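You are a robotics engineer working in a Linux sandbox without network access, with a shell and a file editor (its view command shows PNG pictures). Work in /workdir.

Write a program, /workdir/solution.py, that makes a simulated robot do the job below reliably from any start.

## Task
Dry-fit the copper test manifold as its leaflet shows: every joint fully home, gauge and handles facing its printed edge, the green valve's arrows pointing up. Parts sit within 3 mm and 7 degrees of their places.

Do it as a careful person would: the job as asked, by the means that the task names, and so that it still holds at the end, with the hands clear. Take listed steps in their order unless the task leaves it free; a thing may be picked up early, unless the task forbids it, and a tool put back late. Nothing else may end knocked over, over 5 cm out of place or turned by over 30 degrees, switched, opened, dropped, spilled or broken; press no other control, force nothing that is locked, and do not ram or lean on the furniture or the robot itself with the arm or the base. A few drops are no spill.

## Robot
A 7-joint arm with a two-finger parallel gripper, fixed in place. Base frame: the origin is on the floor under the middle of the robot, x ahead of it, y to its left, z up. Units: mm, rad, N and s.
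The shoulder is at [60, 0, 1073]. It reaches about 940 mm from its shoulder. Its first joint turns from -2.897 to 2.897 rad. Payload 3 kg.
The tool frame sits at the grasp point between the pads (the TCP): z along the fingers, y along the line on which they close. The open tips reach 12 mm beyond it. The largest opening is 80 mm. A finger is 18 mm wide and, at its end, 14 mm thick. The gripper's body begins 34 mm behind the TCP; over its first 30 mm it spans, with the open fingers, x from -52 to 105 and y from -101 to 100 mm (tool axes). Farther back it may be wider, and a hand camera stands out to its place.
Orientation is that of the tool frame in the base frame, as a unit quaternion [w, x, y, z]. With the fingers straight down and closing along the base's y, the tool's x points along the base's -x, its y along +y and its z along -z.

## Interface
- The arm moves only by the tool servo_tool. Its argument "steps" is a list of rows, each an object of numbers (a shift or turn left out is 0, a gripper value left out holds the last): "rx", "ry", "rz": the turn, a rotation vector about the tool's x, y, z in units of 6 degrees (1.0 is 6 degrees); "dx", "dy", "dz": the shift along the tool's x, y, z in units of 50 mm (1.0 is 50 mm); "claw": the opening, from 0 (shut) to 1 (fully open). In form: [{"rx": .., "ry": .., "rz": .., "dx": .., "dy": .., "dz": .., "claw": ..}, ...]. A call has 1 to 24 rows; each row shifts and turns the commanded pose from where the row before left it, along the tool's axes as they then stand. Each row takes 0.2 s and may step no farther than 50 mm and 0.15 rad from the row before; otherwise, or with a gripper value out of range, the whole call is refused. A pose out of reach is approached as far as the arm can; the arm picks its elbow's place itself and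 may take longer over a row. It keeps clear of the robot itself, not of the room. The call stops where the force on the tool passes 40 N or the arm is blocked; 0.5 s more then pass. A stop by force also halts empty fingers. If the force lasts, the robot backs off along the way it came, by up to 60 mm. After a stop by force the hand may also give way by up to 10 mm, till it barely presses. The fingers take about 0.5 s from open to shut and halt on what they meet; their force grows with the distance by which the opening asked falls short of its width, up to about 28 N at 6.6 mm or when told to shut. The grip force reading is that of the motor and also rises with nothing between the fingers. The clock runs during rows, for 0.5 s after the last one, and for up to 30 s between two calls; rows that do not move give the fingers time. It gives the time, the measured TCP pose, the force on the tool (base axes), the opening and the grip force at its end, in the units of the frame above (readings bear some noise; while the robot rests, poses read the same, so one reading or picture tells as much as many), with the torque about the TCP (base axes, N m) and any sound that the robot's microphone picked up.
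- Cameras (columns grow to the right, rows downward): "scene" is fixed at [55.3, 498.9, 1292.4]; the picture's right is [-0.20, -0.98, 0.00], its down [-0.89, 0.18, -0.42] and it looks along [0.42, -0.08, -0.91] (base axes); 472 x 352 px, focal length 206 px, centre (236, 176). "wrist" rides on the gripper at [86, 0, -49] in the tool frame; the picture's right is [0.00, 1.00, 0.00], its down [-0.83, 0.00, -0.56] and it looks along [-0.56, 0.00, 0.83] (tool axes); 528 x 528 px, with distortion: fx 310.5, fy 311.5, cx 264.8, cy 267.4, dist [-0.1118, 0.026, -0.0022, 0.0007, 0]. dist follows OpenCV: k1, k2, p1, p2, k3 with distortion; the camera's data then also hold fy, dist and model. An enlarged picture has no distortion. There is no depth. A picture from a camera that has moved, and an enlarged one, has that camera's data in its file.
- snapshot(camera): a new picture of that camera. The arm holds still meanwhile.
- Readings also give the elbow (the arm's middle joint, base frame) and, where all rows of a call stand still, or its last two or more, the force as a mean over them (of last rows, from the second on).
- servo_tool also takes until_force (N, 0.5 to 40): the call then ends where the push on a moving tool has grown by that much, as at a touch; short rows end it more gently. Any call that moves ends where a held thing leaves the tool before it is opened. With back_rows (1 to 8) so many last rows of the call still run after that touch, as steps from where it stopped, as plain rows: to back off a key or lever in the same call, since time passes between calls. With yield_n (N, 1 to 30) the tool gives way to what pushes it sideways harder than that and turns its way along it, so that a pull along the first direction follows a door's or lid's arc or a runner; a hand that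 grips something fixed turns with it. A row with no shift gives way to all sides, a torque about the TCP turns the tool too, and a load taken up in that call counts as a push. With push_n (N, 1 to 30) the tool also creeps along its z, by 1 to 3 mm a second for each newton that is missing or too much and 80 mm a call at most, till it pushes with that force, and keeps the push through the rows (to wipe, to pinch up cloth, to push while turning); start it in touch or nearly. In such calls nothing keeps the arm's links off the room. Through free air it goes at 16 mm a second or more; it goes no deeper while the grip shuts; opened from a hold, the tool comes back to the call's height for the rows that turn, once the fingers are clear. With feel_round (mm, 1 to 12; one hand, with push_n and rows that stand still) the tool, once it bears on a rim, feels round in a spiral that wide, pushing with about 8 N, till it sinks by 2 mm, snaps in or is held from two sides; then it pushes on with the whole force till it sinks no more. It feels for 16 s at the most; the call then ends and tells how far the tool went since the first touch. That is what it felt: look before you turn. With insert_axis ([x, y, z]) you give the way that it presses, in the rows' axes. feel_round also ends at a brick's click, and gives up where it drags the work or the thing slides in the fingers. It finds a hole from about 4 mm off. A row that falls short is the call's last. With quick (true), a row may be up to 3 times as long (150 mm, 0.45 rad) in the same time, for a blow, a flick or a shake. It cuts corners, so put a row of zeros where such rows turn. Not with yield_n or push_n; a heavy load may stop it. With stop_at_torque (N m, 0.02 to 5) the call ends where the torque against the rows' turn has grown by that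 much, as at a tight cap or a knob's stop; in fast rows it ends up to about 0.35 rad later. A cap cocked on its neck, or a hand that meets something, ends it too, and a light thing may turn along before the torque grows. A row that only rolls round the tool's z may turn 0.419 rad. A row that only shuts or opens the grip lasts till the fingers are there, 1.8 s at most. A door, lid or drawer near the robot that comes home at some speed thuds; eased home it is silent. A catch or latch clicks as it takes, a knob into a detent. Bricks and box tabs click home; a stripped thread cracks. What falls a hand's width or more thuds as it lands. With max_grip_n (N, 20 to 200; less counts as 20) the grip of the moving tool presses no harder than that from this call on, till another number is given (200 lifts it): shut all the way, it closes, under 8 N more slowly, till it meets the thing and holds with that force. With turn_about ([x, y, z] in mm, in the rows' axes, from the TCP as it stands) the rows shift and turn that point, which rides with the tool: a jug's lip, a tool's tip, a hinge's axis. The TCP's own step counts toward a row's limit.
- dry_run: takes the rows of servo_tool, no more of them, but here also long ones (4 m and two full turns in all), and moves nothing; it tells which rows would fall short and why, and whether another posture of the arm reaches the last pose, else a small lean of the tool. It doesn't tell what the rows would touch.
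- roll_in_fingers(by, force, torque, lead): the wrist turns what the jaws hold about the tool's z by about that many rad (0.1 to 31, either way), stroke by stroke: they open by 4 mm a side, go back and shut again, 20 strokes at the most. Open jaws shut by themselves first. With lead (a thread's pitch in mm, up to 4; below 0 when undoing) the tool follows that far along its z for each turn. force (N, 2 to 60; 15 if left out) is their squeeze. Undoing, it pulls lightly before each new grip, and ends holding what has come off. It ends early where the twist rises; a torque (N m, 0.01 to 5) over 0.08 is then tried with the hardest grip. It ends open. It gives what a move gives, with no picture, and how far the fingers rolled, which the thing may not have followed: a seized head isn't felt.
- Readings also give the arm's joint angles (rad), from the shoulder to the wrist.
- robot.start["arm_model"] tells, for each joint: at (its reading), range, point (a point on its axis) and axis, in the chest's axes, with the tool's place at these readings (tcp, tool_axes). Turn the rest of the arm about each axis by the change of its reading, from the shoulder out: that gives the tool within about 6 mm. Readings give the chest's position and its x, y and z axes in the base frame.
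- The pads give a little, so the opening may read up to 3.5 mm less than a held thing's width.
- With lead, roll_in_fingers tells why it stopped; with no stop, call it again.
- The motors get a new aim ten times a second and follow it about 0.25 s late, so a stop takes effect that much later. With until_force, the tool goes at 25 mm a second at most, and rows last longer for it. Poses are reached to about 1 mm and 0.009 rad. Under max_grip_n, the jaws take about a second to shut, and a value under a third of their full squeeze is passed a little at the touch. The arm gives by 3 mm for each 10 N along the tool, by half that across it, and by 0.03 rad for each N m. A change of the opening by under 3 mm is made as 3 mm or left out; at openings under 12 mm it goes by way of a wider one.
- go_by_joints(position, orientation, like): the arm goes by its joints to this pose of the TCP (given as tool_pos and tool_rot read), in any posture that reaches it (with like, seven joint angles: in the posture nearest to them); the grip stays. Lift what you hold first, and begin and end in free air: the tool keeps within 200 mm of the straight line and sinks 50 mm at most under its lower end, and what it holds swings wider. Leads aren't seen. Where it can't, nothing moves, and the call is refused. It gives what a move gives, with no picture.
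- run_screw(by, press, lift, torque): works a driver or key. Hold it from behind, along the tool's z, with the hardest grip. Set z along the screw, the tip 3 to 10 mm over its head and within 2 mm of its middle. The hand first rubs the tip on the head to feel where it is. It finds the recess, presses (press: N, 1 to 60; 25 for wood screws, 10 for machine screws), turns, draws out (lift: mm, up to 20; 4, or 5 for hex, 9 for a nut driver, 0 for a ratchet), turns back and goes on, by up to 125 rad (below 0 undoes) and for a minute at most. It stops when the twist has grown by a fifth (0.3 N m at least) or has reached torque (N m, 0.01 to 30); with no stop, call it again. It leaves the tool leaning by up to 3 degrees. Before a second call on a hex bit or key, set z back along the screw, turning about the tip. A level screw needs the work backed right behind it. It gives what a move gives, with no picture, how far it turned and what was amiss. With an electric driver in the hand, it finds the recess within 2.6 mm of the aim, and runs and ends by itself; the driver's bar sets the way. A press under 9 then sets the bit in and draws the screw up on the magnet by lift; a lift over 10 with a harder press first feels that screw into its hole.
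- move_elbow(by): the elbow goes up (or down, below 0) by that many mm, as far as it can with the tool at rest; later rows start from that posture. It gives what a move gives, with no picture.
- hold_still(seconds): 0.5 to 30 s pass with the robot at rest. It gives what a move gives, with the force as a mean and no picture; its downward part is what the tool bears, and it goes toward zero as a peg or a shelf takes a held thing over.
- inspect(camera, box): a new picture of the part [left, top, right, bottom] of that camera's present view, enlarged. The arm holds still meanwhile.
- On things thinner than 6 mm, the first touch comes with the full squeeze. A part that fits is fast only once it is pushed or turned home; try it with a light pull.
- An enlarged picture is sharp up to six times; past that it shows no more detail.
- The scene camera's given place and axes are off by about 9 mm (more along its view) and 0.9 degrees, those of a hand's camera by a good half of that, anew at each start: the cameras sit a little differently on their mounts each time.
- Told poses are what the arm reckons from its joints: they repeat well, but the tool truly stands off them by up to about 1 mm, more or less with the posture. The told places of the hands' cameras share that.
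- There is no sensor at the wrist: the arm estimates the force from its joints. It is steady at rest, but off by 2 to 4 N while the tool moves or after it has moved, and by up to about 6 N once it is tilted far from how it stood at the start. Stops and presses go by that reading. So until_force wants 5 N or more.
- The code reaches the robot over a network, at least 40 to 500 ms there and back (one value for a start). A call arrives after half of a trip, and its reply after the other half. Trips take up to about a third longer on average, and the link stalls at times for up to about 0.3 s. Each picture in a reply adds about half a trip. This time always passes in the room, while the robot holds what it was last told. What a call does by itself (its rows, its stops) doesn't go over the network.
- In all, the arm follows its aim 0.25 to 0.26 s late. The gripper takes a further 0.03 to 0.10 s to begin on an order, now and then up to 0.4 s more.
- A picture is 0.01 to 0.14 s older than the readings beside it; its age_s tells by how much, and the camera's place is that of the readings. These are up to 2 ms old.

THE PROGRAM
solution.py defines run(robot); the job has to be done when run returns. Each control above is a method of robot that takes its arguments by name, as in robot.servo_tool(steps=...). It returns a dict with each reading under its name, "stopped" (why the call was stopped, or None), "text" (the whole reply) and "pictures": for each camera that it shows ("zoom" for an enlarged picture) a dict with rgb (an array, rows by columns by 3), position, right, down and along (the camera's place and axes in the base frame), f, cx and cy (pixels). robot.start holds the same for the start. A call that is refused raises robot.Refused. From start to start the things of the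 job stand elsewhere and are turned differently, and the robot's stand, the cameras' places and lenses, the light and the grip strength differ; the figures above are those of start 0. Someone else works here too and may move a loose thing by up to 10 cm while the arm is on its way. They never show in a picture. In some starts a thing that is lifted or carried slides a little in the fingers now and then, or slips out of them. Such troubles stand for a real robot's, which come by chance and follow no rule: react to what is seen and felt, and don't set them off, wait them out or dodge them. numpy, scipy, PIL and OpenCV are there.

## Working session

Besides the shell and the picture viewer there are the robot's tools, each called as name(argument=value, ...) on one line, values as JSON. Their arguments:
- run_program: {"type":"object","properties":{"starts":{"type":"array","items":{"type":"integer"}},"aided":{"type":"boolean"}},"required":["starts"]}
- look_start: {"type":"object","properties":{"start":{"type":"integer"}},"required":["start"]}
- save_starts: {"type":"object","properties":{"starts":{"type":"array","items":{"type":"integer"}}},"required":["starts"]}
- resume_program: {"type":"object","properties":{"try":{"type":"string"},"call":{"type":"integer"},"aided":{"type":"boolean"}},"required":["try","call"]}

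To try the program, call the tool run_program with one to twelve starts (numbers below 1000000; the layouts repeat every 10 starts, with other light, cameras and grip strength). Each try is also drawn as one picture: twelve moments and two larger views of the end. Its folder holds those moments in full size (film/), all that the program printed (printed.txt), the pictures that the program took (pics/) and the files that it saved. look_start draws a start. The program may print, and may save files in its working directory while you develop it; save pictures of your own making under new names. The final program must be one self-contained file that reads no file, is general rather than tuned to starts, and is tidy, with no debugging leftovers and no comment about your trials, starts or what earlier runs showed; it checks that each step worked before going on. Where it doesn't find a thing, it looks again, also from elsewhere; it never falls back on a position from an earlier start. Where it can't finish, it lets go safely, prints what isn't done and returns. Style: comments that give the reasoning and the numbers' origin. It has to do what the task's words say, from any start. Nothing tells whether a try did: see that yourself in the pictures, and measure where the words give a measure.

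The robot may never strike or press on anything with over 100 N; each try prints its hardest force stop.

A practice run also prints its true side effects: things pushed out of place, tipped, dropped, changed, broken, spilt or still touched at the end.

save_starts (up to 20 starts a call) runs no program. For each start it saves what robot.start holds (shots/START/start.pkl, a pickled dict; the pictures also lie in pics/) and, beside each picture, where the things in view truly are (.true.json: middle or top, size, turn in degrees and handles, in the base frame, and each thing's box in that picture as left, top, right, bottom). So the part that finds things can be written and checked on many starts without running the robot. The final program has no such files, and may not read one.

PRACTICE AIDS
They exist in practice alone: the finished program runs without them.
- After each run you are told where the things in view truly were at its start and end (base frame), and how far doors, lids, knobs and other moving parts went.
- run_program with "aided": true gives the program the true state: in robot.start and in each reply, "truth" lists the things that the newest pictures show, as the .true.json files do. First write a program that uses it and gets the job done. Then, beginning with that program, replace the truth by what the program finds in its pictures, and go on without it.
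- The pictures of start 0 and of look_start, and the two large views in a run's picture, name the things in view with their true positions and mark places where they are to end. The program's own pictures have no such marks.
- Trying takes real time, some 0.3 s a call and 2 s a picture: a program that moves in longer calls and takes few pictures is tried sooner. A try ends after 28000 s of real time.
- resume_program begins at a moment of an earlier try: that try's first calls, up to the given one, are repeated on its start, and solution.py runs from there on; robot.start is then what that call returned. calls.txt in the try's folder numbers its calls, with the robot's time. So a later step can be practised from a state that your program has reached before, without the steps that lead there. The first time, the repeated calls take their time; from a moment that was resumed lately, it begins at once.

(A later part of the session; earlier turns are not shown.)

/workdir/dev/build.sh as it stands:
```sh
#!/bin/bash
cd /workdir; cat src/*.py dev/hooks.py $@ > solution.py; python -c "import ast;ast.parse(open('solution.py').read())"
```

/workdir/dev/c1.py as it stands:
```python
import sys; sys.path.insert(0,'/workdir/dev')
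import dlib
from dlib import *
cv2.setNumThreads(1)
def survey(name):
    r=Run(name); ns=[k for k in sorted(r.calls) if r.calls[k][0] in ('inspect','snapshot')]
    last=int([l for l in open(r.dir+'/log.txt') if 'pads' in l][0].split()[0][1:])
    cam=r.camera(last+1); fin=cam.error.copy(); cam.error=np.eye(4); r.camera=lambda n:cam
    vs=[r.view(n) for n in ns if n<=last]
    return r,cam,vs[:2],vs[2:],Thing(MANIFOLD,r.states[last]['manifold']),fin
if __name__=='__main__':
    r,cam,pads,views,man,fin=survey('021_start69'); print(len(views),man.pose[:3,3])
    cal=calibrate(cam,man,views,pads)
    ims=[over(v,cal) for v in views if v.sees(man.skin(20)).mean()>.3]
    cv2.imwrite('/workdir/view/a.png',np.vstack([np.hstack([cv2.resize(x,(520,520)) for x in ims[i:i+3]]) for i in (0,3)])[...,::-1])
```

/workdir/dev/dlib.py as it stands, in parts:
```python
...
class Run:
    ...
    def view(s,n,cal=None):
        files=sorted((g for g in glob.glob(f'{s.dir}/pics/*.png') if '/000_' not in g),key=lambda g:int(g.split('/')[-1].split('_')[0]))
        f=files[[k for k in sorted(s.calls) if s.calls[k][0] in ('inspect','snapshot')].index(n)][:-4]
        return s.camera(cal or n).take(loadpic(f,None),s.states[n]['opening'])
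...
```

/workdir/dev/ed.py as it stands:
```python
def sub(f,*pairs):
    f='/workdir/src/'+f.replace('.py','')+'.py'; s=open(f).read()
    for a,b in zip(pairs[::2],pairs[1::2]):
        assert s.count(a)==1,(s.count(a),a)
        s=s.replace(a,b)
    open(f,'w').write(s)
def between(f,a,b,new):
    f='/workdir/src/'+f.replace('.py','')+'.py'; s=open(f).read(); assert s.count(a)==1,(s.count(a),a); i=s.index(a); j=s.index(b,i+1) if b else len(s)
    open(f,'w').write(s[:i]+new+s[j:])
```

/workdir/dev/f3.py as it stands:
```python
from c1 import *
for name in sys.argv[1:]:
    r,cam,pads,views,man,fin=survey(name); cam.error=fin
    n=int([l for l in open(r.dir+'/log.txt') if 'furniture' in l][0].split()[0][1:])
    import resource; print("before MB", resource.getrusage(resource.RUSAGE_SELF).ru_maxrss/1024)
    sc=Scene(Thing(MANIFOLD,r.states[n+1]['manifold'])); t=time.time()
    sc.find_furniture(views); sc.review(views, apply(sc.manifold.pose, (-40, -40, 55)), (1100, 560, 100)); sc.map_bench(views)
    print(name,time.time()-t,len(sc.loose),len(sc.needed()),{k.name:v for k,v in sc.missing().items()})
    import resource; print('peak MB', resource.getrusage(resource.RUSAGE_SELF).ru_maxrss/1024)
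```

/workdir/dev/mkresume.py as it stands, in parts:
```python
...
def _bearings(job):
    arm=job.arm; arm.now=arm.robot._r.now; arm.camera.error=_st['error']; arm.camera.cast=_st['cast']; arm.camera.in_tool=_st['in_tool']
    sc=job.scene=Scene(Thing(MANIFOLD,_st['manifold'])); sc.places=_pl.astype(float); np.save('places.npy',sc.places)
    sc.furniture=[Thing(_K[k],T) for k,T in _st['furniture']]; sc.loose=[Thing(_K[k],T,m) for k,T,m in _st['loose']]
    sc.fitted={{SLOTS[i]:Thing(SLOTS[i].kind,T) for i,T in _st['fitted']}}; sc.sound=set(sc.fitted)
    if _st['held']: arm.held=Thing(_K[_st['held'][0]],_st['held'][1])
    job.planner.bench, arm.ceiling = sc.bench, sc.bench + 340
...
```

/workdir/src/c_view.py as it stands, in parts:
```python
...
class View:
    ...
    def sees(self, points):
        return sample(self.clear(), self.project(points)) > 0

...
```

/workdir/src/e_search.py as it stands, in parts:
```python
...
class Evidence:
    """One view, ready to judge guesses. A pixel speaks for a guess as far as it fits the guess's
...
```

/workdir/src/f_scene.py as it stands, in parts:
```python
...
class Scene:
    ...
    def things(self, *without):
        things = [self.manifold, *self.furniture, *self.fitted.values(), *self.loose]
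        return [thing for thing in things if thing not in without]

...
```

```bash
cd /workdir; cat src/f_scene.py
```

```text
# ----------------------------------------------------------------------------- the scene

# How far polishing may shift and turn a thing:
FREE = np.array([3, 3, 3, 0.1, 0.1, 0.1])                   # a loose part
RESTING = np.array([2, 2, 0.1, 0.02, 0.02, 0.05])           # one whose height is known
SEATED = np.array([2, 2, 3, 0.03, 0.03, 0.1])               # one in its joint
SWAYING = np.array([1.5, 1.5, 1e-3, 0.005, 0.005, 0.02])    # one that has been checked there
FLAT = np.array([6, 6, 1e-3, 1e-5, 1e-5, 0.03])             # furniture on the bench
# The colours to seek, the rarest first, and the parts that each may belong to.
MARKS = {BLUE: [COCK], RED: [WHEEL], GREEN: [CHECK], BLACK: [GAUGE], COPPER: [SHORT, MEDIUM, LONG, BEND],
         BRASS: [CHECK, TAIL, SILENCER, GAUGE], TAN: [SILENCER]}


def find_manifold(views):
    """The manifold among the copper that the views agree on, at any usual bench height."""
    sheets = [Evidence(view.resized(0.4), []) for view in views]
    low = np.array([-700, -900, 700])
    field = volume(sheets, [COPPER], np.eye(4), low, (1000, 1000, 830), 7)[0]
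    seeds = np.array([point for _, point in peaks(field, np.eye(4), low, 7, 0.15)[:60]])
    if len(seeds) == 0:
        return None
    guesses = guesses_at(MANIFOLD, COPPER, seeds, any_heading(12000))
    found, _ = search(MANIFOLD, sheets, guesses, free=[1, 1, 1, 0, 0, 1], keep=64)
    manifold = Thing(MANIFOLD, found)
    seen, right = np.sum([sheet.tally(manifold) for sheet in sheets], 0)
    log('manifold', found[:3, 3], np.degrees(heading(found[:3, 0])), seen, right)  # dev
    return manifold if seen > 1.5 and right > 0.4 * seen else None


def bench_tint(views):
    """The commonest tint of the pictures, which is that of the grey bench."""
    tints = np.vstack([view.tint()[::4, ::4].reshape(-1, 2) for view in views])
    counts, *bins = np.histogram2d(*tints.T, 60, [[-0.15, 0.15]] * 2)
    best = np.unravel_index(ndimage.gaussian_filter(counts, 1.5).argmax(), counts.shape)
    return np.array([edges[i:i + 2].mean() for edges, i in zip(bins, best)])


def pad_edges(opening):
    """The edges of the black pads' backs in the tool's frame, measured in enlarged pictures."""
    x, near, far = 8.35, -5.62, 10.11
    lines = np.array([[(x, 3, far), (x, 8.5, far)], [(-x, 3, near), (-x, 7.1, near)],
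                      [(x, 9.5, near + 1), (x, 9.5, far - 1)], [(1 - x, 8.09, near), (x - 1, 8.09, near)]])
    lines = np.vstack([(lines + Y * opening / 2) * [1, side, 1] for side in (1, -1)])
    points = [np.linspace(a, b, int(np.linalg.norm(b - a) / 0.6)) for a, b in lines]
    return np.vstack(points), np.vstack([np.tile(unit(p[-1] - p[0]), (len(p), 1)) for p in points])


def calibrate(camera, manifold, views, pad_views):
    """Finds how the camera really sits on the hand, together with the manifold's pose: seen from
    many sides the manifold must stay in one place, and the pads must be where the hand has them."""
    def place(x):
        return pose(rot(Z * x[9]) @ manifold.pose[:3, :3], manifold.pose[:3, 3] + x[6:9])

    def sight(view):
        outline = outline_in(view, MANIFOLD, [], 5)
        return Sight(view, lambda x: outline(place(x)), lambda x: inverse(view.told @ motion(x)) @ place(x))

    # The mount is off by some 5 mm and half a degree, at times by twice that. Other things' edges can
    # then hold the fit in a false place, where half as many are met; it's begun again from elsewhere.
    prior, fits = np.array([6, 6, 6, 0.012, 0.012, 0.012, 15, 15, 10, 0.05]), []
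    views = [view for view in views if view.sees(manifold.skin(20)).mean() > 0.3]
    sights = [sight(view) for view in views]
    while len(fits) < 20 and not any(met > 0.62 for _, met in fits):
        x = RANDOM.normal(0, 0.6 * prior) * bool(fits) * (np.arange(10) < 9)
        for _ in range(4):
            x, met = align(sights, x, prior, (12, 8, 5, 3), within=1.5)
        fits.append((x, met))
        log('calibrate', x[:3], x[3:6] * 1000, place(x)[:3, 3], np.degrees(heading(place(x)[:3, 0])), met)  # dev
    x, _ = max(fits, key=lambda fit: fit[1])
    pads = [Sight(view, lambda x, view=view: pad_edges(view.opening), lambda x: inverse(camera.in_tool @ motion(x)))
            for view in pad_views]
    for more, spreads in (([], (3, 2, 1, 0.6)), (pads, (2, 1.2, 0.6, 0.3))):
        camera.error = motion(x)
        x, met = align([sight(view) for view in views] + more, x, prior, spreads)
    camera.error = motion(x)
    log('calibrate', x[:3], x[3:6] * 1000, place(x)[:3, 3], np.degrees(heading(place(x)[:3, 0])), met)  # dev
    log('pads', align(pads, x, np.full(10, 1e-6), (0.3,))[1])  # dev
    return Thing(MANIFOLD, place(x), met)


def in_plain_sight(points, thing, view, known):
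    """For points on a thing: one where the view shows them, zero where something is in front of it."""
    free = (view.clear() > 0) & (view.render(known)[0] > apply(inverse(view.pose), thing.centre)[2])
    return sample(free.astype(np.float32), view.project(points))


def dial_vote(gauge, views, known):
    """Below zero if the gauge's dial is where its back is thought to be. A dial in shade is as grey
    as a gleaming back, but it has print: its grey varies by five levels or more, the back's by under one."""
    x, z = np.meshgrid(*[np.arange(-14, 14.1, 0.5)] * 2)
    vote = 0.0
    for view, side in product(views, (-1, 1)):
        view = view.around(gauge.centre, 45, min(view.scale(gauge.centre), 2.0))
        points = apply(gauge.pose, np.dstack([x, 0 * x + 11 * side, z + 55]))
        facing = side * unit(view.eye - gauge.centre) @ gauge.pose[:3, 1]
        if facing > 0.2 and in_plain_sight(points, gauge, view, known).mean() > 0.9:
            grey = sample(view.rgb, view.project(points)).mean(2)
            printed = np.median(np.abs(ndimage.gaussian_filter(grey, 1.4) - ndimage.gaussian_filter(grey, 6))) > 2
            vote += facing * (-side if printed else side)
    return vote


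def arrow_vote(valve, views, known):
    """Above zero if the arrows on the check valve's green band point along its z, below zero if
    against it. Going along an arrow, its white widens all at once and then tapers to the tip."""
    height, turn = np.linspace(21, 37, 33), np.linspace(0, 2 * np.pi, 144, endpoint=False)
    out = np.column_stack([np.cos(turn), np.sin(turn), 0 * turn])
    points = apply(valve.pose, 13 * out + height[:, None, None] * Z)
    white = weight = np.zeros(points.shape[:2])
    for view in views:
        view = view.around(valve.centre, 25, min(view.scale(valve.centre), 4.0))
        facing = np.sum(unit(view.eye - points) * (out @ valve.pose[:3, :3].T), -1)
        trust = np.maximum(facing - 0.3, 0) ** 2 * in_plain_sight(points, valve, view, known)
        white = white + trust * ramp(sample(view.tint()[..., 0], view.project(points)), -0.6, -0.2)
        weight = weight + trust
    profile = (white.sum(1) / np.maximum(weight.sum(1), 1e-6))
    log('arrows', (profile * 100).round().astype(int), weight.sum())  # dev
    rise = np.diff(profile)
    return np.sum(rise[2:-2] ** 3) / max(np.sum(np.abs(rise[2:-2]) ** 3), 1e-9)


def in_hand(held, view, known):
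    """How a part really sits in the hand (a pose in the tool's frame). The pads hold it square to
    themselves, but it may have slid between them, or swivelled. One picture tells little of
    depth, and a false swivel can make up for small errors of the model, or hide the faint edges.
    So a changed pose has to be clearly better, by edges that were a whole millimetre off, and
    edges that it hides count as missed."""
    kind, tool, down = held.kind, view.tool, -view.tool[2, :3] * (X + Z)
    options, outline = [], outline_in(view, kind, [], 1.5)
    expected = max(len(outline(tool @ held.pose)[0]), 1)

    def consider(start, handicap):
        found = polish(Thing(kind, start), [view], [], [1.2, 0.6, 1.5, 0.015, 0.025, 0.03], (2, 1, 0.5), tool, within=1)
        shown = min(len(outline(found.pose)[0]) / expected, 1) if handicap else 1
        options.append((found.merit * shown - handicap, found))

    # The grip itself may be off by a millimetre or two, which shows only across the line of sight.
    for miss in (0, 1.5, -1.5, 3.5, -3.5):
        consider(tool @ pose(p=miss * view.camera.in_tool[:3, 1]) @ held.pose, 0.007 * miss ** 2)
    for slide, swivel in [*product((-4, 3, 6, 10, 15), [0]), *product((0, 4, 9), (0.12, -0.12, 0.3, -0.3))]:
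        consider(tool @ pose(rot(Y * swivel), slide * down) @ held.pose, 0.03 + 0.004 * abs(slide) + 0.2 * abs(swivel))
    if max(option[0] for option in options) < 0.75:
        # It may have swung far round; its colours tell roughly where to.
        sheet = Evidence(view.around(tool[:3, 3], 2 * kind.shape.reach + 15, 1.5), known)
        swivels, slides = RANDOM.uniform(-1.7, 1.7, (6000, 1)), RANDOM.normal(0, 5, (6000, 3))
        guesses = tool @ pose(rot(Y * swivels), slides * (X + Z) + 2 * Z) @ pose(p=-2 * Z) @ held.pose
        for guess in guesses[np.argsort(-sheet.score(kind, guesses, 1.3))[:20]]:
            consider(guess, 0.1)
    _, best = max(options, key=lambda option: option[0])
    change = inverse(tool) @ best.pose @ inverse(held.pose)  # dev
    log('load', change[:3, 3], np.degrees(rotvec(change[:3, :3])), options[0][1].merit, best.merit)  # dev
    return Thing(kind, inverse(tool) @ best.pose, best.merit)


def on_joint(part, views, known):
    """How a fitted part really sits: it may stand high in its joint, or be turned any way."""
    kind = part.kind
    sheets = [Evidence(view.around(part.centre, kind.shape.reach * 1.6 + 10, 1.2), known) for view in views]
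    turns = np.eye(3) if kind is BEND else any_heading(500)
    guesses = pose(turns @ part.pose[:3, :3], part.pose[:3, 3] + np.outer(RANDOM.uniform(-8, JOINT, 500), Z))
    found, _ = search(kind, sheets, guesses, free=[0.5, 0.5, 1, 0.2, 0.2, 1])
    options = [polish(Thing(kind, T), views, known, SEATED, (2, 1.2, 0.6)) for T in (part.pose, found)]
    scores = [support(option, sheets) * option.merit for option in options]
    log('   options', scores, [o.merit for o in options])  # dev
    seen = options[int(scores[1] > 1.05 * scores[0])]
    if kind is GAUGE and dial_vote(seen, views, known) < 0:
        return polish(Thing(kind, seen.pose @ kind.flip(Z)), views, known, SEATED, (2, 1.2, 0.6))
    return seen


class Scene:
    """What is known of the bench: the manifold, the furniture round it, and the parts."""

    def __init__(self, manifold):
        self.manifold, self.furniture, self.loose, self.fitted = manifold, [], [], {}
        self.sound = set()                  # the slots whose parts were right when last looked at
        self.places = np.zeros((0, 3))      # points of the bench top, well inside its edges

    @property
    def bench(self):
        return self.manifold.pose[2, 3]

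    def things(self, *without):
        things = [self.manifold, *self.furniture, *self.fitted.values(), *self.loose]
        return [thing for thing in things if thing not in without]

    def forget(self, part):
        self.loose = [thing for thing in self.loose if thing is not part]
        self.fitted = {slot: thing for slot, thing in self.fitted.items() if thing is not part}
        self.sound &= set(self.fitted)

    def slot_of(self, part):
        return next((slot for slot, thing in self.fitted.items() if thing is part), None)

    def wanted(self, kind):
        return sum(slot.kind is kind and slot not in self.fitted for slot in SLOTS)

    def remoteness(self, point):
        return np.linalg.norm((self.places - point)[:, :2], axis=1).min(initial=np.inf)

    def credible(self, part):
        """Off the bench, where tools lie about, a find has to match well before it's touched."""
        return part.merit > 0.58 or self.remoteness(part.centre) < 75

    def needed(self):
        """The loose parts that the empty slots call for: of each kind, those that matched best."""
        parts = sorted(filter(self.credible, self.loose), key=lambda part: -part.merit)
        return [part for i, part in enumerate(parts)
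                if sum(other.kind is part.kind for other in parts[:i]) < self.wanted(part.kind)]

    def missing(self):
        """The kinds of which too few parts are known, each as often as it's short."""
        wanted = Counter(slot.kind for slot in SLOTS if slot not in self.fitted)
        return wanted - Counter(part.kind for part in self.needed())

    def local(self, points):
        return apply(inverse(self.manifold.pose), points)

    def off_row(self, points):
        """The level distance from the row of sockets."""
        x, y = np.moveaxis(self.local(points), -1, 0)[:2]
        return np.hypot(np.maximum(np.abs(x) - SOCKETS[-1], 0), y)

    def find_furniture(self, views):
        """The board at each end of the manifold and the leaflet behind it; they're in the hand's
        way and hide parts."""
        small, boards = [view.resized(0.4) for view in views], (PIPE_BOARD, FITTINGS_BOARD)
        for kinds, low, high in ((boards, (-520, -300, 18), (-100, 200, 30)), (boards, (100, -300, 18), (520, 200, 30)),
                                 ((LEAFLET,), (-350, 100, 20), (350, 280, 100))):
            kind = kinds[0]
            sheets = [Evidence(view, self.things()) for view in small]
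            field = volume(sheets, [kind.mark], self.manifold.pose, low, high, 10)[0]
            seeds = apply(self.manifold.pose, low + np.argwhere(field > 0.25)[:, ::-1] * 10)
            if len(seeds) < 30:
                continue
            sheets = [sheet for sheet in sheets if sheet.view.sees(seeds).mean() > 0.1]
            # All three stand roughly square to the manifold.
            turns = rot(np.outer(RANDOM.uniform(-0.6, 0.6, 3000), Z)) @ self.manifold.pose[:3, :3]
            guesses = guesses_at(kind, kind.mark, seeds, turns)
            guesses[:, 2, 3] = self.bench
            # The wall behind the bench is the colour of paper too.
            found, score = search(kind, sheets, guesses,
                                  lambda _, T: 1e4 * np.maximum(self.local(T[:, :3, 3])[:, 1] - high[1], 0),
                                  free=[1, 1, 0, 0, 0, 1], keep=32)
            # The boards differ only in what stands on them, which takes the full pictures to see.
            options = [polish(Thing(kind, found @ pose(rot(Z * turn))), views, self.things(), FLAT, (5, 2, 1))
                       for kind in kinds for turn in ([0, np.pi] if kinds is boards else [0])]
            if score <= 0:
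                continue
            # A board's top edge may be taken for its foot, which holds the fit some 6 mm off; so it's
            # begun again from beside the best place, for as long as that helps.
            best, before = max(options, key=lambda option: option.merit), 0.0
            while best.merit > before + 0.02:
                options = [polish(Thing(best.kind, best.pose @ pose(p=6 * side)), views, self.things(), FLAT, (3, 2, 1))
                           for side in (0 * X, X, -X, Y, -Y)]
                best, before = max([best, *options], key=lambda option: option.merit), best.merit
            self.furniture.append(best)

    def map_bench(self, views):
        """Finds where the bench is, by its plain grey; the floor and the next table are tinted."""
        x, y = np.meshgrid(np.arange(-620, 621, 10), np.arange(-420, 321, 10))
        points = apply(self.manifold.pose, np.dstack([x, y, 0 * x]))
        seen = grey = 0
        for view in (view.resized(0.4) for view in views):
            bare = (view.clear() > 0) & np.isinf(view.render(self.things())[0])
            plain = bare & (np.linalg.norm(view.tint(), axis=2) < 0.07) & (view.rgb.max(2) > 50)
            uv = view.project(points)
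            seen, grey = seen + sample(bare.astype(np.float32), uv), grey + sample(plain.astype(np.float32), uv)
        bench = ((seen > 0.9) & (grey > 0.5 * seen)) | (gap(points, self.things()) < 25)
        regions, _ = ndimage.label(ndimage.distance_transform_edt(np.pad(bench, 1))[1:-1, 1:-1] * 10 > 55)
        self.places = points[regions == regions[(x == 0) & (y == 0)]]

    def rested(self, part, views, known):
        """A part that is seen about on the bench is really on it; that fixes its distance better
        than two views do. It may still lie on something thin, or dip into a seam."""
        clearance = part.skin(3)[:, 2].min() - self.bench
        if abs(clearance) > 4:
            return part
        snapped = polish(Thing(part.kind, shifted(part.pose, -Z * clearance)), views, known, RESTING, (2, 1))
        return snapped if snapped.merit > 0.9 * part.merit else part

    def identify(self, seed, colour, views):
        """The part that best explains the colour at the seed, or None if none fits."""
        kinds, known = [kind for kind in MARKS[colour] if self.wanted(kind)], self.things()
        views = sorted((v for v in views if v.sees(seed)), key=lambda v: -v.scale(seed))[:6]
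        radius = max(kind.shape.reach for kind in kinds) * 1.6 + 10
        sheets = [Evidence(view.around(seed, radius, 0.9), known) for view in views]
        gains = [sample(sheet.gain[colour], sheet.view.project(seed + 3 * CUBE)).max() for sheet in sheets]
        if len(views) < 2 or np.mean(gains) < 0.15:
            return None
        # The leaflet bears nothing, though it shows pictures of pipes.
        near = [t for t in known if t.distance(seed) < radius and t.kind is not LEAFLET]

        def unrest(kind, poses):
            """A part doesn't reach into other things, nor float, nor is it a second skin of one."""
            points = apply(poses, kind.probes)
            gaps = gap(points, near)
            least = np.minimum(gaps, points[..., 2] - self.bench).min(1)
            return (60 * np.maximum(-2.5 - least, 0) + 12 * np.clip(least - 3, 0, 30)
                    + 900 * ramp((gaps < 1).mean(1), 0.55, 0.8))

        options = []
        for kind in kinds:
            # Parts mostly stand or lie level, so most of the guesses do.
            level = rot(np.outer(RANDOM.integers(4, size=300), X) * np.pi / 2) @ rot(
                np.outer(RANDOM.integers(4, size=300), Z) * np.pi / 2)
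            turns = np.vstack([any_heading(300) @ kind.standing, any_heading(300) @ level,
                               Rotation.random(400, random_state=RANDOM).as_matrix()])
            options.append((kind, *search(kind, sheets, guesses_at(kind, colour, [seed], turns), unrest)))
        best = max(score for *_, score in options)
        if best < 60:
            return None
        # Turned end for end or back to front a part covers nearly the same pixels, and so do the
        # small brass parts among each other; fine edges have to decide between these.
        options = [(kind, T) for kind, T, score in options if score > 0.75 * best]
        options += [(kind, search(kind, sheets, (T @ kind.flip(axis))[None], unrest, keep=1)[0]) for kind, T in options
                    for axis in {TAIL: [X], SILENCER: [X], GAUGE: [Z], BEND: [X]}.get(kind, [])]
        things = [polish(Thing(kind, T), views, known, FREE, (2, 1)) for kind, T in options]
        scores = [support(thing, sheets) - unrest(thing.kind, thing.pose[None])[0] for thing in things]
        # In a close call, a kind that is still short is likelier than one of which all parts are known.
        odds = [score * t.merit * (1 if t.kind in self.missing() else 0.85) for score, t in zip(scores, things)]
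        thing = self.rested(things[np.argmax(odds)], views, known)
        seen, right = np.sum([sheet.tally(thing) for sheet in sheets], 0)
        thing.note = [(t.kind.name[:5], round(s), round(t.merit, 2)) for s, t in zip(scores, things)], round(seen, 1), round(right / max(seen, .8), 2)  # dev
        thing.merit *= min(right / max(seen, 0.8) / 0.7, 1) * min(max(scores) / 150, 1)
        return thing if thing.merit > 0.4 else None

    def shows(self, thing, views, instead_of=None):
        """How much of the thing the views should show, and what share of that has its colour."""
        reach = thing.kind.shape.reach
        views = [view.around(thing.centre, reach + 5, 0.9) for view in views if view.sees(thing.centre)]
        seen, right = sum((Evidence(view, self.things(thing, instead_of)).tally(thing) for view in views), np.zeros(2))
        return seen, right / max(seen, 1e-3)

    def review(self, views, middle, size):
        """Brings the loose parts up to date in a box of this size, square to the manifold. Each
        find explains its pixels away, so that nothing is counted twice. Gives the new finds."""
        for thing in list(self.loose):
            seen, right = self.shows(thing, views)
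            if seen > 0.8 and right < 0.4:
                log('gone', thing.kind.name, self.local(thing.centre), seen, right)  # dev
                self.loose.remove(thing)
        frame, finds, tried = self.manifold.pose, [], []
        low, high = (self.local(middle) + side * np.array(size) / 2 for side in (-1, 1))
        low[2] = max(low[2], 6)
        for _ in range(2):
            sheets = [Evidence(view.resized(min(0.6, 0.7 / view.scale(middle))), self.things()) for view in views]
            before = len(finds)
            for colour, field in zip(MARKS, volume(sheets, list(MARKS), frame, low, high, 4)):
                for _, seed in peaks(field, frame, low, 4, 0.1)[:40] if any(map(self.wanted, MARKS[colour])) else []:
                    if gap(seed, self.things()) < 4 or any(
                            c == colour and np.linalg.norm(seed - p) < 20 for c, p in tried):
                        continue
                    found = self.identify(seed, colour, views)
                    if found:
                        finds.append(found)
                        self.loose.append(found)
                    else:
                        tried.append((colour, seed))
            if len(finds) == before:
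                break
        return finds
```

```bash
cd /workdir/dev; export OMP_NUM_THREADS=1 OPENBLAS_NUM_THREADS=1; cat > e1.py <<'E'
from ed import *
sub('f_scene', """            kind = kinds[0]
            sheets = [Evidence(view, self.things()) for view in small]
""", """            kind, sheets = kinds[0], (Evidence(view, self.things()) for view in small)
""", """            sheets = [sheet for sheet in sheets if sheet.view.sees(seeds).mean() > 0.1]
""", """            sheets = [Evidence(view, self.things()) for view in small if view.sees(seeds).mean() > 0.1]
""")
E
python e1.py; python f3.py 037_start120;  python mkresume.py 037_start126 809; sed -n '/^\[809 /,/^\[858 /p' ../runs/037_start126/log.txt | cut -c1-220 | head -50
```

```text
loaded 125 125 0
manifold [454.26 409.53 729.21] -44.83 1.69 1.25
manifold 283 139 2
calibrate [1.11 3.3  8.68] [ -7.02  10.44 -15.89] [453.08 410.01 729.19] -45.01 0.8
calibrate [1.09 2.91 8.35] [ -8.34  10.24 -15.96] [453.1  409.97 729.54] -45.01 0.78
pads 0.75
calib 283 139 7
furn 415 416 21
review 426 426 59
map 426 426 60
037_start120 59.580641984939575 16 16 {}
[809 1259s]    options (588.55 645.76) (0.92 0.92)
[809 1259s] verify the silencer over socket 5 [-0.81 -0.52 -0.59] [-0.32 -0.86] 0.00 0.92 0.90 T:[ 0.8  0.  -0.2] yaw - tilt 1/1 T:[-0.5  0.  -0.8] yaw - tilt 1/0
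[809 1259s] ===== the gauge over socket 1 1629.30
[813 1265s] examine gauge [390. -26.  57.] ((gauge [390. -25.  57.] 0.64 (((gauge 1205 0.64) (gauge 991 0.71)) 2.00 0.72) T:[ 0.7 -0.8  0.6] yaw -178.3 tilt 0/1))
[813 1266s] move True 0.00 22.00 0 [-0. -0. 66.] lean (1 0)
[815 1269s] pick [-0.11  0.18 -0.05] 0.66 0.81 1.00 0.63 T:[ 0.8 -1.   0.7] yaw -179.1 tilt 0/1
[819 1272s] grip 21.80 22.00 [-0.23 -0.02  0.22]
[824 1281s] load [ 0.18  0.42 -0.92] [ 0.18 -0.03  0.93] 0.93 0.93
[824 1281s]     T:[ 0.7 -0.  -0.2] yaw -179.2 tilt 0/0
[824 1281s] joint [-0.12 -0.29] 0.87 [-150.52   -1.13]
[826 1283s] load [ 0.24  0.01 -0.12] [ 0.07 -0.07  0.03] 0.95 0.95
[826 1283s]     T:[ 0.4  0.6 -0.2] yaw -179.1 tilt 0/0
[826 1283s] joint [-0.15  0.4 ] 0.76 [-151.03   -0.65]
[829 1288s] touch -0.29 (0.20 -1.20 0.90)
[833 1291s] ===== the gauge over socket 1 1671.20
[837 1295s]    options (255.21 837.03) (0.70 0.75)
[837 1295s] verify the gauge over socket 1 [-0.27 -0.84 -0.39] [-0.68 -0.73] 179.71 0.75 0.78 T:[0.3 0.5 0. ] yaw 1.2 tilt 1/1 T:[-1.2  0.1 -0.4] yaw -179.1 tilt 1/0
[839 1298s] pick [-0.2  -0.08  0.01] 0.75 0.79 1.00 0.76 T:[0.5 0.6 0. ] yaw 0.4 tilt 1/1
[843 1301s] grip 21.80 22.00 [ 0.23  0.05 -0.33]
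[857 1332s]    options (824.45 822.85) (0.77 0.77)
[857 1332s] verify the gauge over socket 1 [-1.24 -0.09 -0.59] [-0.66  0.12] 1.51 0.77 0.75 T:[ 1.  -0.1  0.2] yaw -0.6 tilt 1/1 T:[-0.2  1.1 -0.4] yaw 0.9 tilt 1/0
[857 1332s] ===== the return bend over socket 3 and 4 1727.10
[862 1338s] examine return bend [-250. -176.   32.] ((return bend [-250. -176.   32.] 0.76 (((retur 2152 0.81) (retur 159 0.15)) 2.00 0.89) T:[ 0.6  0.3 -0. ] yaw 0.3 tilt 0/0))
[862 1338s] move True 0.09 16.50 0 [ 2. -0. 56.] lean (0 0)
[864 1340s] pick [-0.01  0.31 -0.95] 0.80 0.91 1.00 0.91 T:[ 0.6 -0.1  0.9] yaw -179.6 tilt 0/0
[868 1342s] grip 16.00 16.50 [ 0.46  0.15 -0.08]
[873 1350s] load [-0.01 -0.11 -0.56] [ 0.37 -0.09 -0.22] 0.95 0.95
[873 1350s]     T:[ 0.8  0.1 -0. ] yaw -180.0 tilt 1/0
[873 1350s] joint [0. 0.] 0.00 [0.01 0.6 ]
[873 1350s] joint [-1.    0.62] 0.78 [73.83  0.45]
[875 1352s] load [ 0.01  0.   -0.04] [ 0.02 -0.   -0.  ] 0.96 0.96
[875 1352s]     T:[ 0.1 -0.4  1. ] yaw -180.0 tilt 1/1
[875 1352s] joint [0. 0.] 0.00 [0.01 0.6 ]
[875 1352s] joint [-0.75  0.93] 0.81 [73.75  0.8 ]
[878 1355s] touch -0.08 (-1.00 -1.00 1.30)
[882 1357s] ===== the return bend over socket 3 and 4 1769.20
[887 1362s]    options (1623.50 1631.87) (0.82 0.83)
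[887 1362s] verify the return bend over socket 3 and 4 [ 0.02  0.35 -0.25] [-0.09  0.03] 0.00 0.82 0.94 T:[0.9 0.3 0.4] yaw 179.5 tilt 0/0 T:[1.1 0.6 0.2] yaw -0.1 tilt 0/0
[887 1362s] ===== inspection 1779.30
[887 1362s] ===== the ball cock over socket 1 1779.30
[891 1366s]    options (-86.77 582.78) (0.63 0.82)
[891 1366s] verify the ball cock over socket 1 [ 0.26  0.48 -0.6 ] [-1.   -0.28] -92.40 0.82 0.84 T:[0.8 0.1 0.2] yaw 0.3 tilt 1/1 T:[ 1.2 13.4 -0.5] yaw -92.1 tilt 1/0
[891 1367s] MISHAP the ball cock over socket 1 stays out of place 
[891 1367s] ===== the ball cock over socket 1 1786.70
[897 1372s]    options (616.70 613.84) (0.83 0.83)
[897 1372s] verify the ball cock over socket 1 [ 0.63  1.05 -0.81] [-1.14 -0.27] -92.53 0.83 0.93 T:[ 0.2 -0.1  0.5] yaw 0.5 tilt 1/1 T:[ 1.2 13.4 -0.5] yaw -92.1 tilt 1/0
[897 1374s] MISHAP the ball cock over socket 1 stays out of place 
[897 1374s] ===== the ball cock over socket 1 1797.10
[901 1379s]    options (560.10 561.23) (0.78 0.78)
[901 1379s] verify the ball cock over socket 1 [ 0.14  0.4  -0.89] [-1.03 -0.13] -92.37 0.78 0.76 T:[1.  0.  0.5] yaw 0.3 tilt 1/1 T:[ 1.2 13.4 -0.5] yaw -92.1 tilt 1/0
```

resume_program(try="037_start126", call=809, aided=true)

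```text
start 126: the program ran to its end; ended at 1835 s after 106 calls; force stops 0; side effects: none; picture: runs/038_start126/film.png
truly, at the start (base frame, mm): short copper riser middle [45.0, 468.0, 755.0], turned -4.0 degrees; blue ball cock middle [199.0, 365.0, 760.0], turned -72.0 degrees; short copper riser middle [93.0, 511.0, 755.0], turned -60.0 degrees; manifold gauge middle [604.0, 222.0, 788.0], turned 69.0 degrees; medium copper riser middle [231.0, 749.0, 785.0], turned -51.0 degrees; wheel valve middle [538.0, 59.0, 757.0], turned -14.0 degrees; hose tail middle [-12.0, 797.0, 755.0], turned -52.0 degrees; medium copper riser middle [196.0, 792.0, 785.0], turned -51.0 degrees; check valve middle [269.0, 273.0, 759.0], turned -120.0 degrees; short copper riser middle [280.0, 383.0, 755.0], turned 26.0 degrees; return bend middle [45.0, 568.0, 763.0], turned -163.0 degrees; long copper riser middle [162.0, 835.0, 821.0], turned -51.0 degrees; short copper riser middle [93.0, 665.0, 773.0], turned -176.0 degrees; blue ball cock middle [408.0, 284.0, 760.0], turned -23.0 degrees; short copper riser middle [114.0, 829.0, 773.0], turned 0.0 degrees; air silencer middle [320.0, 345.0, 755.0], turned -72.0 degrees
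truly, at the end (base frame, mm): short copper riser middle [240.0, 622.0, 871.0], turned 19.0 degrees; blue ball cock middle [446.0, 403.0, 834.0], turned -45.0 degrees; short copper riser middle [452.0, 410.0, 797.0], turned -77.0 degrees; manifold gauge middle [239.0, 622.0, 918.0], turned -45.0 degrees; medium copper riser middle [293.0, 569.0, 810.0], turned 174.0 degrees; wheel valve middle [276.0, 551.0, 856.0], turned -45.0 degrees; hose tail middle [291.0, 567.0, 892.0], turned 68.0 degrees; medium copper riser middle [346.0, 516.0, 809.0], turned -110.0 degrees; check valve middle [346.0, 516.0, 858.0], turned 46.0 degrees; short copper riser middle [240.0, 622.0, 797.0], turned -41.0 degrees; return bend middle [373.0, 490.0, 934.0], turned -45.0 degrees; long copper riser middle [399.0, 463.0, 845.0], turned 114.0 degrees; short copper riser middle [452.0, 410.0, 871.0], turned 53.0 degrees; blue ball cock middle [234.0, 616.0, 834.0], turned -46.0 degrees; short copper riser middle [346.0, 516.0, 894.0], turned -136.0 degrees; air silencer middle [451.0, 410.0, 903.0], turned 59.0 degrees
The manifold is dry-fitted and checked.
fitted 16 calls 106 real 645 cpu 22
```

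```bash
cd /workdir/dev; sed -i 's/sc.sound=set(sc.fitted)$/sc.sound=set(sc.fitted) if {len(sys.argv)<4} else {{s for s in sc.fitted if s.kind is not COCK}}/' mkresume.py; python mkresume.py 037_start126 887 unsound; grep -n "sc.sound=" ../solution.py
```

```text
2791:    sc.fitted={SLOTS[i]:Thing(SLOTS[i].kind,T) for i,T in _st['fitted']}; sc.sound=set(sc.fitted) if False else {s for s in sc.fitted if s.kind is not COCK}
```

resume_program(try="037_start126", call=887, aided=true)

```text
start 126: the program ran to its end; ended at 3234 s after 759 calls; force stops 0; side effects: none; picture: runs/039_start126/film.png
truly, at the start (base frame, mm): short copper riser middle [45.0, 468.0, 755.0], turned -4.0 degrees; blue ball cock middle [199.0, 365.0, 760.0], turned -72.0 degrees; short copper riser middle [93.0, 511.0, 755.0], turned -60.0 degrees; manifold gauge middle [604.0, 222.0, 788.0], turned 69.0 degrees; medium copper riser middle [231.0, 749.0, 785.0], turned -51.0 degrees; wheel valve middle [538.0, 59.0, 757.0], turned -14.0 degrees; hose tail middle [-12.0, 797.0, 755.0], turned -52.0 degrees; medium copper riser middle [196.0, 792.0, 785.0], turned -51.0 degrees; check valve middle [269.0, 273.0, 759.0], turned -120.0 degrees; short copper riser middle [280.0, 383.0, 755.0], turned 26.0 degrees; return bend middle [45.0, 568.0, 763.0], turned -163.0 degrees; long copper riser middle [162.0, 835.0, 821.0], turned -51.0 degrees; short copper riser middle [93.0, 665.0, 773.0], turned -176.0 degrees; blue ball cock middle [408.0, 284.0, 760.0], turned -23.0 degrees; short copper riser middle [114.0, 829.0, 773.0], turned 0.0 degrees; air silencer middle [320.0, 345.0, 755.0], turned -72.0 degrees
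truly, at the end (base frame, mm): short copper riser middle [240.0, 622.0, 797.0], turned -132.0 degrees; blue ball cock middle [446.0, 403.0, 834.0], turned -45.0 degrees; short copper riser middle [452.0, 410.0, 797.0], turned -77.0 degrees; manifold gauge middle [239.0, 622.0, 918.0], turned -45.0 degrees; medium copper riser middle [293.0, 569.0, 810.0], turned 174.0 degrees; wheel valve middle [275.0, 552.0, 856.0], turned -46.0 degrees; hose tail middle [291.0, 567.0, 892.0], turned -75.0 degrees; medium copper riser middle [346.0, 516.0, 809.0], turned -107.0 degrees; check valve middle [347.0, 516.0, 858.0], turned 40.0 degrees; short copper riser middle [347.0, 516.0, 894.0], turned -98.0 degrees; return bend middle [373.0, 490.0, 934.0], turned -45.0 degrees; long copper riser middle [399.0, 463.0, 845.0], turned 117.0 degrees; short copper riser middle [452.0, 410.0, 871.0], turned 53.0 degrees; blue ball cock middle [234.0, 616.0, 834.0], turned -44.0 degrees; short copper riser middle [240.0, 622.0, 871.0], turned 55.0 degrees; air silencer middle [451.0, 410.0, 903.0], turned 59.0 degrees
Set back: the ball cock over socket 1 is out of place and has to be fitted anew.
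Set back: the ball cock over socket 1 is out of place and has to be fitted anew.
Set back: the ball cock over socket 1 is out of place and has to be fitted anew.
Set back: the short riser over socket 1 is not in its joint.
Set back: the short riser over socket 3 does not come off alone.
Set back: the hose tail has swivelled in the fingers, so its place is chosen anew.
Set back: the check valve over socket 3 does not come off alone.
Set back: the hose tail slipped out of the fingers.
The manifold is dry-fitted and checked.
fitted 16 calls 759 real 975 cpu 174
```

```bash
cd /workdir; bash dev/build.sh; grep -v "options\|^\[[0-9]* [0-9]*s\]     T:\|joint \[\|load \|pick\|arrows" runs/039_start126/log.txt | cut -c1-190 | head -120
```

```text
[0 74s] ===== the ball cock over socket 1 1779.10
[4 78s] verify the ball cock over socket 1 [ 0.22  0.4  -0.67] [-0.97  0.05] -106.70 0.81 0.70 T:[1.  0.7 0.3] yaw -0.4 tilt 1/1 T:[ 3.2 15.4 -0.5] yaw -107.1 tilt 1/0
[4 83s] aside gauge the gauge over socket 1
[8 88s] verify the gauge over socket 1 [-0.76  0.57 -1.11] [-1.39 -0.03] 1.90 0.73 0.84 T:[ 0.7 -0.5  0.7] yaw -1.0 tilt 1/1 T:[-0.2  1.1 -0.4] yaw 0.9 tilt 1/0
[8 90s] move False 0.01 22.00 0 [-0. -0. 66.] lean (1 0)
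[14 95s] grip 21.80 22.00 [-0.19  0.24 -0.47]
[16 99s] draw off short riser 0.55 0.49
[22 108s] put [ 0.61  0.29 -0.35]
[25 109s] MISHAP the ball cock over socket 1 is out of place and has to be fitted anew 
[25 109s] ===== the ball cock over socket 1 1827.50
[29 113s] verify the ball cock over socket 1 [ 0.05  0.28 -0.12] [-1.    0.58] -106.27 0.77 0.69 T:[ 1.1  0.5 -0.2] yaw 0.2 tilt 1/1 T:[ 3.2 15.4 -0.5] yaw -106.1 tilt 1/0
[29 116s] aside short riser the short riser over socket 1
[33 121s] verify the short riser over socket 1 [-0.59  0.79 -0.42] [-0.82  0.65] 0.00 0.78 0.86 T:[ 0.7 -0.3 -0.1] yaw - tilt 1/1 T:[ 0.8  1.1 -0.5] yaw - tilt 1/0
[33 121s] move False 0.18 16.00 0 [-0. -0. 44.] lean (1 0)
[39 125s] grip 15.30 16.00 [0.63 0.42 0.59]
[41 128s] draw off ball cock 0.31 0.66
[44 132s] draw off ball cock 0.38 0.32
[51 141s] put [-0.13 -0.31 -0.93]
[54 142s] MISHAP the ball cock over socket 1 is out of place and has to be fitted anew 
[54 142s] ===== the ball cock over socket 1 1877.80
[59 146s] verify the ball cock over socket 1 [-0.21  0.73 -0.52] [-1.18  1.13] -105.64 0.78 0.69 T:[ 0.9 -0.2  0.2] yaw -0.4 tilt 2/2 T:[ 3.2 15.4 -0.5] yaw -106.1 tilt 2/0
[59 149s] aside ball cock the ball cock over socket 1
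[63 154s] verify the ball cock over socket 1 [ 0.02  0.74 -0.48] [-1.18  1.18] -105.63 0.79 0.70 T:[ 0.7 -0.1  0.2] yaw -0.4 tilt 2/2 T:[ 3.2 15.4 -0.5] yaw -106.1 tilt 2/0
[63 154s] move False 0.49 28.00 0 [-7. -0. 36.] lean (13 11)
[69 158s] grip 27.50 28.00 [-0.06  0.41 -0.35]
[71 161s] draw off short riser 0.94 0.86
[79 171s] put [-0.56  0.3  -0.45]
[82 173s] MISHAP the ball cock over socket 1 is out of place and has to be fitted anew 
[82 173s] ===== the short riser over socket 1 1929.50
[86 176s] verify the short riser over socket 1 [  1.26   1.84 -22.96] [ 0.83 -1.06] 0.00 0.19 0.50 T:[ 58.7  61.3 -36.6] yaw - tilt 90/1 T:[ 60.8  61.1 -59.5] yaw - tilt 90/0
[95 187s] search_near ((short riser [-151.   85.    8.] 0.78))
[95 187s] MISHAP the short riser over socket 1 is not in its joint 
[95 187s] ===== the short riser over socket 1 1953.60
[100 198s] examine short riser [-151.   85.    8.] ((short riser [-151.   85.    8.] 0.79 (((short 643 0.86)) 2.00 0.91) T:[ 1.7  0.2 -0.3] yaw - tilt 90/90))
[100 206s] aside return bend the return bend over socket 3 and 4
[106 214s] verify the return bend over socket 3 and 4 [ 0.17  0.46 -0.27] [-0.22  0.02] 0.00 0.79 0.94 T:[0.8 0.3 0.4] yaw 179.7 tilt 0/0 T:[1.1 0.6 0.2] yaw -0.1 tilt 0/0
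[106 215s] move False 0.15 16.50 0 [-13.  -0.  54.] lean (11 11)
[113 221s] grip 16.00 16.50 [ 0.11 -0.11 -0.7 ]
[115 224s] draw off short riser 0.74 0.64
[115 224s] draw off long riser 0.00 0.00
[122 233s] put [-0.63 -0.01 -0.09]
[125 235s] ===== the short riser over socket 1 2025.70
[130 240s] examine short riser [-151.   85.    8.] ((short riser [-151.   85.    8.] 0.88 (((short 703 0.88)) 2.00 0.98) T:[ 1.2  0.1 -0.4] yaw - tilt 90/90))
[130 247s] aside short riser the short riser over socket 3
[134 252s] verify the short riser over socket 3 [ 0.01  0.52 -0.56] [0.05 0.  ] 0.00 0.76 0.87 T:[ 1.3 -0.3  0. ] yaw - tilt 0/0 T:[ 1.7  0.1 -0.5] yaw - tilt 0/0
[134 253s] move False 0.06 16.00 0 [-0. -0. 44.] lean (0 0)
[140 258s] grip 15.30 16.00 [-0.49 -0.16  0.63]
[142 261s] draw off check valve 0.35 0.78
[145 268s] draw off check valve 0.31 0.70
[148 273s] draw off check valve 0.27 0.54
[152 278s] MISHAP the short riser over socket 3 does not come off alone 
[152 278s] ===== the short riser over socket 1 2082.60
[156 282s] examine short riser [-151.   85.    8.] ((short riser [-151.   85.    8.] 0.81 (((short 638 0.86)) 2.00 0.93) T:[ 1.6  0.5 -0.1] yaw - tilt 90/90))
[156 289s] aside short riser the short riser over socket 3
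[162 296s] verify the short riser over socket 3 [ 0.03  0.26 -0.49] [0.01 0.13] 0.00 0.79 0.82 T:[ 0.4 -0.1 -0. ] yaw - tilt 0/0 T:[ 0.7  0.1 -0.5] yaw - tilt 0/0
[162 296s] move False 0.05 16.00 0 [-0. -0. 44.] lean (0 0)
[168 300s] grip 15.30 16.00 [-0.11 -0.46  0.54]
[170 303s] draw off check valve 0.88 0.34
[178 317s] put [-0.66  0.69 -0.36]
[181 318s] ===== the short riser over socket 1 2143.30
[186 323s] examine short riser [-151.   85.    8.] ((short riser [-151.   85.    8.] 0.81 (((short 658 0.85)) 2.00 0.93) T:[ 1.6  0.3 -0.3] yaw - tilt 90/90))
[186 330s] aside hose tail the hose tail over socket 2
[194 338s] verify the hose tail over socket 2 [ 3.52 -3.51 -0.35] [-3.61 -0.25] 0.00 0.70 0.83 T:[-0.1  2.  -0.1] yaw - tilt 2/4 T:[-1.2 -1.9 -0.5] yaw - tilt 2/0
[194 338s] move False 0.61 22.00 0 [-6. -0. 29.] lean (14 11)
[200 342s] grip 21.40 22.00 [-0.29  0.2   0.09]
[202 346s] draw off wheel valve 0.73 0.30
[205 351s] MISHAP the hose tail has swivelled in the fingers, so its place is chosen anew 
[205 351s] ===== the short riser over socket 1 2194.20
[209 356s] put [-0.15 -0.28 -1.04]
[212 357s] ===== the short riser over socket 1 2204.70
[217 363s] examine short riser [-151.   85.    8.] ((short riser [-151.   85.    8.] 0.80 (((short 676 0.87)) 2.00 0.93) T:[ 1.1  0.2 -0.2] yaw - tilt 90/90))
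[217 369s] aside check valve the check valve over socket 3
[221 373s] verify the check valve over socket 3 [ 0.15  0.28 -0.32] [-0.13 -0.14] 0.00 0.91 0.75 T:[ 0.5 -0.  -0.2] yaw - tilt 0/0 T:[ 0.7  0.1 -0.5] yaw - tilt 0/0
[221 374s] move False 0.48 26.00 0 [-7. -0. 33.] lean (11 11)
[228 379s] grip 25.50 26.00 [-0.48  0.12 -0.86]
[230 382s] draw off medium riser 0.75 0.87
[233 387s] draw off medium riser 0.58 0.86
[236 392s] draw off medium riser 0.62 0.84
[240 395s] MISHAP the check valve over socket 3 does not come off alone 
[240 395s] ===== the short riser over socket 1 2266.30
[244 399s] examine short riser [-151.   85.    8.] ((short riser [-151.   85.    8.] 0.88 (((short 689 0.89)) 2.00 0.97) T:[ 1.   0.2 -0.3] yaw - tilt 90/90))
[244 407s] aside check valve the check valve over socket 3
[248 412s] verify the check valve over socket 3 [-0.17  0.34 -0.25] [-0.13 -0.08] 0.00 0.89 0.81 T:[ 0.6 -0.3 -0.3] yaw - tilt 0/0 T:[ 0.7  0.1 -0.5] yaw - tilt 0/0
[248 413s] move False 0.43 26.00 0 [-7. -0. 33.] lean (11 11)
[254 417s] grip 25.50 26.00 [-0.1  -0.01  0.05]
[256 419s] draw off medium riser 0.65 0.89
[259 423s] draw off medium riser 0.53 0.68
[262 428s] draw off medium riser 0.47 0.50
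[269 434s] put [ 0.56  0.85 -0.1 ]
[272 435s] ===== the short riser over socket 1 2331.20
[279 441s] examine short riser [-151.   85.    8.] ((short riser [-151.   85.    7.] 0.87 (((short 655 0.87)) 2.00 0.91) T:[1.3 0.  0.6] yaw - tilt 90/90))
[279 448s] aside wheel valve the wheel valve over socket 2
[283 453s] verify the wheel valve over socket 2 [ 0.25 -0.31 -0.11] [-0.12 -2.42] -0.56 0.72 0.59 T:[ 1.7  0.1 -0.4] yaw 0.5 tilt 2/2 T:[ 0.7 -1.  -1.5] yaw -0.1 tilt 2/0
[283 454s] move False 0.85 21.00 0 [-23.  -0.  55.] lean (23 23)
[289 458s] grip 20.70 21.00 [ 0.32 -0.51 -0.32]
[291 461s] draw off medium riser 0.84 0.92
[297 471s] put [ 0.12  0.33 -0.04]
[300 473s] ===== the short riser over socket 1 2391.10
[305 479s] examine short riser [-151.   85.    7.] ((short riser [-151.   85.    8.] 0.82 (((short 680 0.85)) 2.00 0.93) T:[ 1.2  0.2 -0.3] yaw - tilt 90/90))
[305 485s] move False 3.05 16.00 0 [-40.  -0.   0.] lean (11 11)
[314 494s] grip 15.00 16.00 [ 0.1  -0.06  0.47]
[322 502s] put [-0.24 -0.09 -0.86]
[325 504s] ===== the short riser over socket 1 2447.90
[330 511s] examine short riser [ -20. -160.   24.] ((short riser [ -19. -161.   25.] 0.73 (((short 509 0.75)) 2.00 0.81) T:[ 0.8  0.6 -0.5] yaw - tilt 0/0))
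[330 511s] move True 0.18 16.00 0 [-0. -0. 44.] lean (0 0)
[336 516s] grip 15.00 16.00 [-0.21 -0.81 -0.66]
[347 526s] touch 16.28 (-0.40 0.00 0.30)
[348 532s] round -0.52 [0.58 1.49] stopped in row 2: it sank and bears again, or is held from two sides; the commanded pose is now the measured one
[351 534s] ===== the short riser over socket 1 2494.10
[355 537s] verify the short riser over socket 1 [ 0.01  0.46 -0.65] [0.09 0.24] 0.00 0.78 0.90 T:[ 0.4 -0.3  0.1] yaw - tilt 0/0 T:[ 0.8  0.1 -0.5] yaw - tilt 0/0
[355 537s] ===== the medium riser over socket 2 2499.40
[359 541s] verify the medium riser over socket 2 [ 0.08  0.18 -0.32] [0.01 0.23] 0.00 0.83 0.93 T:[ 0.5 -0.1 -0.7] yaw - tilt 0/0 T:[ 0.8  0.1 -1. ] yaw - tilt 0/0
[359 541s] ===== the medium riser over socket 3 2505.50
[363 545s] verify the medium riser over socket 3 [ 0.28  0.09 -0.56] [-0.27  0.27] 0.00 0.80 0.91 T:[ 0.4 -0.  -0.5] yaw - tilt 0/0 T:[ 0.7  0.1 -1. ] yaw - tilt 0/0
[363 545s] ===== the long riser over socket 4 2513.10
[367 550s] verify the long riser over socket 4 [-0.15 -0.01 -0.46] [-0.04  0.17] 0.00 0.91 0.96 T:[ 1.6 -0.2 -0.6] yaw - tilt 180/0 T:[ 1.6  0.1 -1. ] yaw - tilt 180/0
[367 550s] ===== the ball cock over socket 1 2519.80
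[371 557s] examine ball cock [-281. -220.   30.] ((ball cock [-280. -220.   30.] 0.73 (((ball  439 0.73)) 2.00 0.82) T:[ 0.2 -0.3 -0.3] yaw 179.6 tilt 0/180))
[371 557s] move True 0.22 28.00 0 [-0. -0. 36.] lean (0 0)
[377 563s] grip 27.20 28.00 [ 0.28  0.18 -0.2 ]
```

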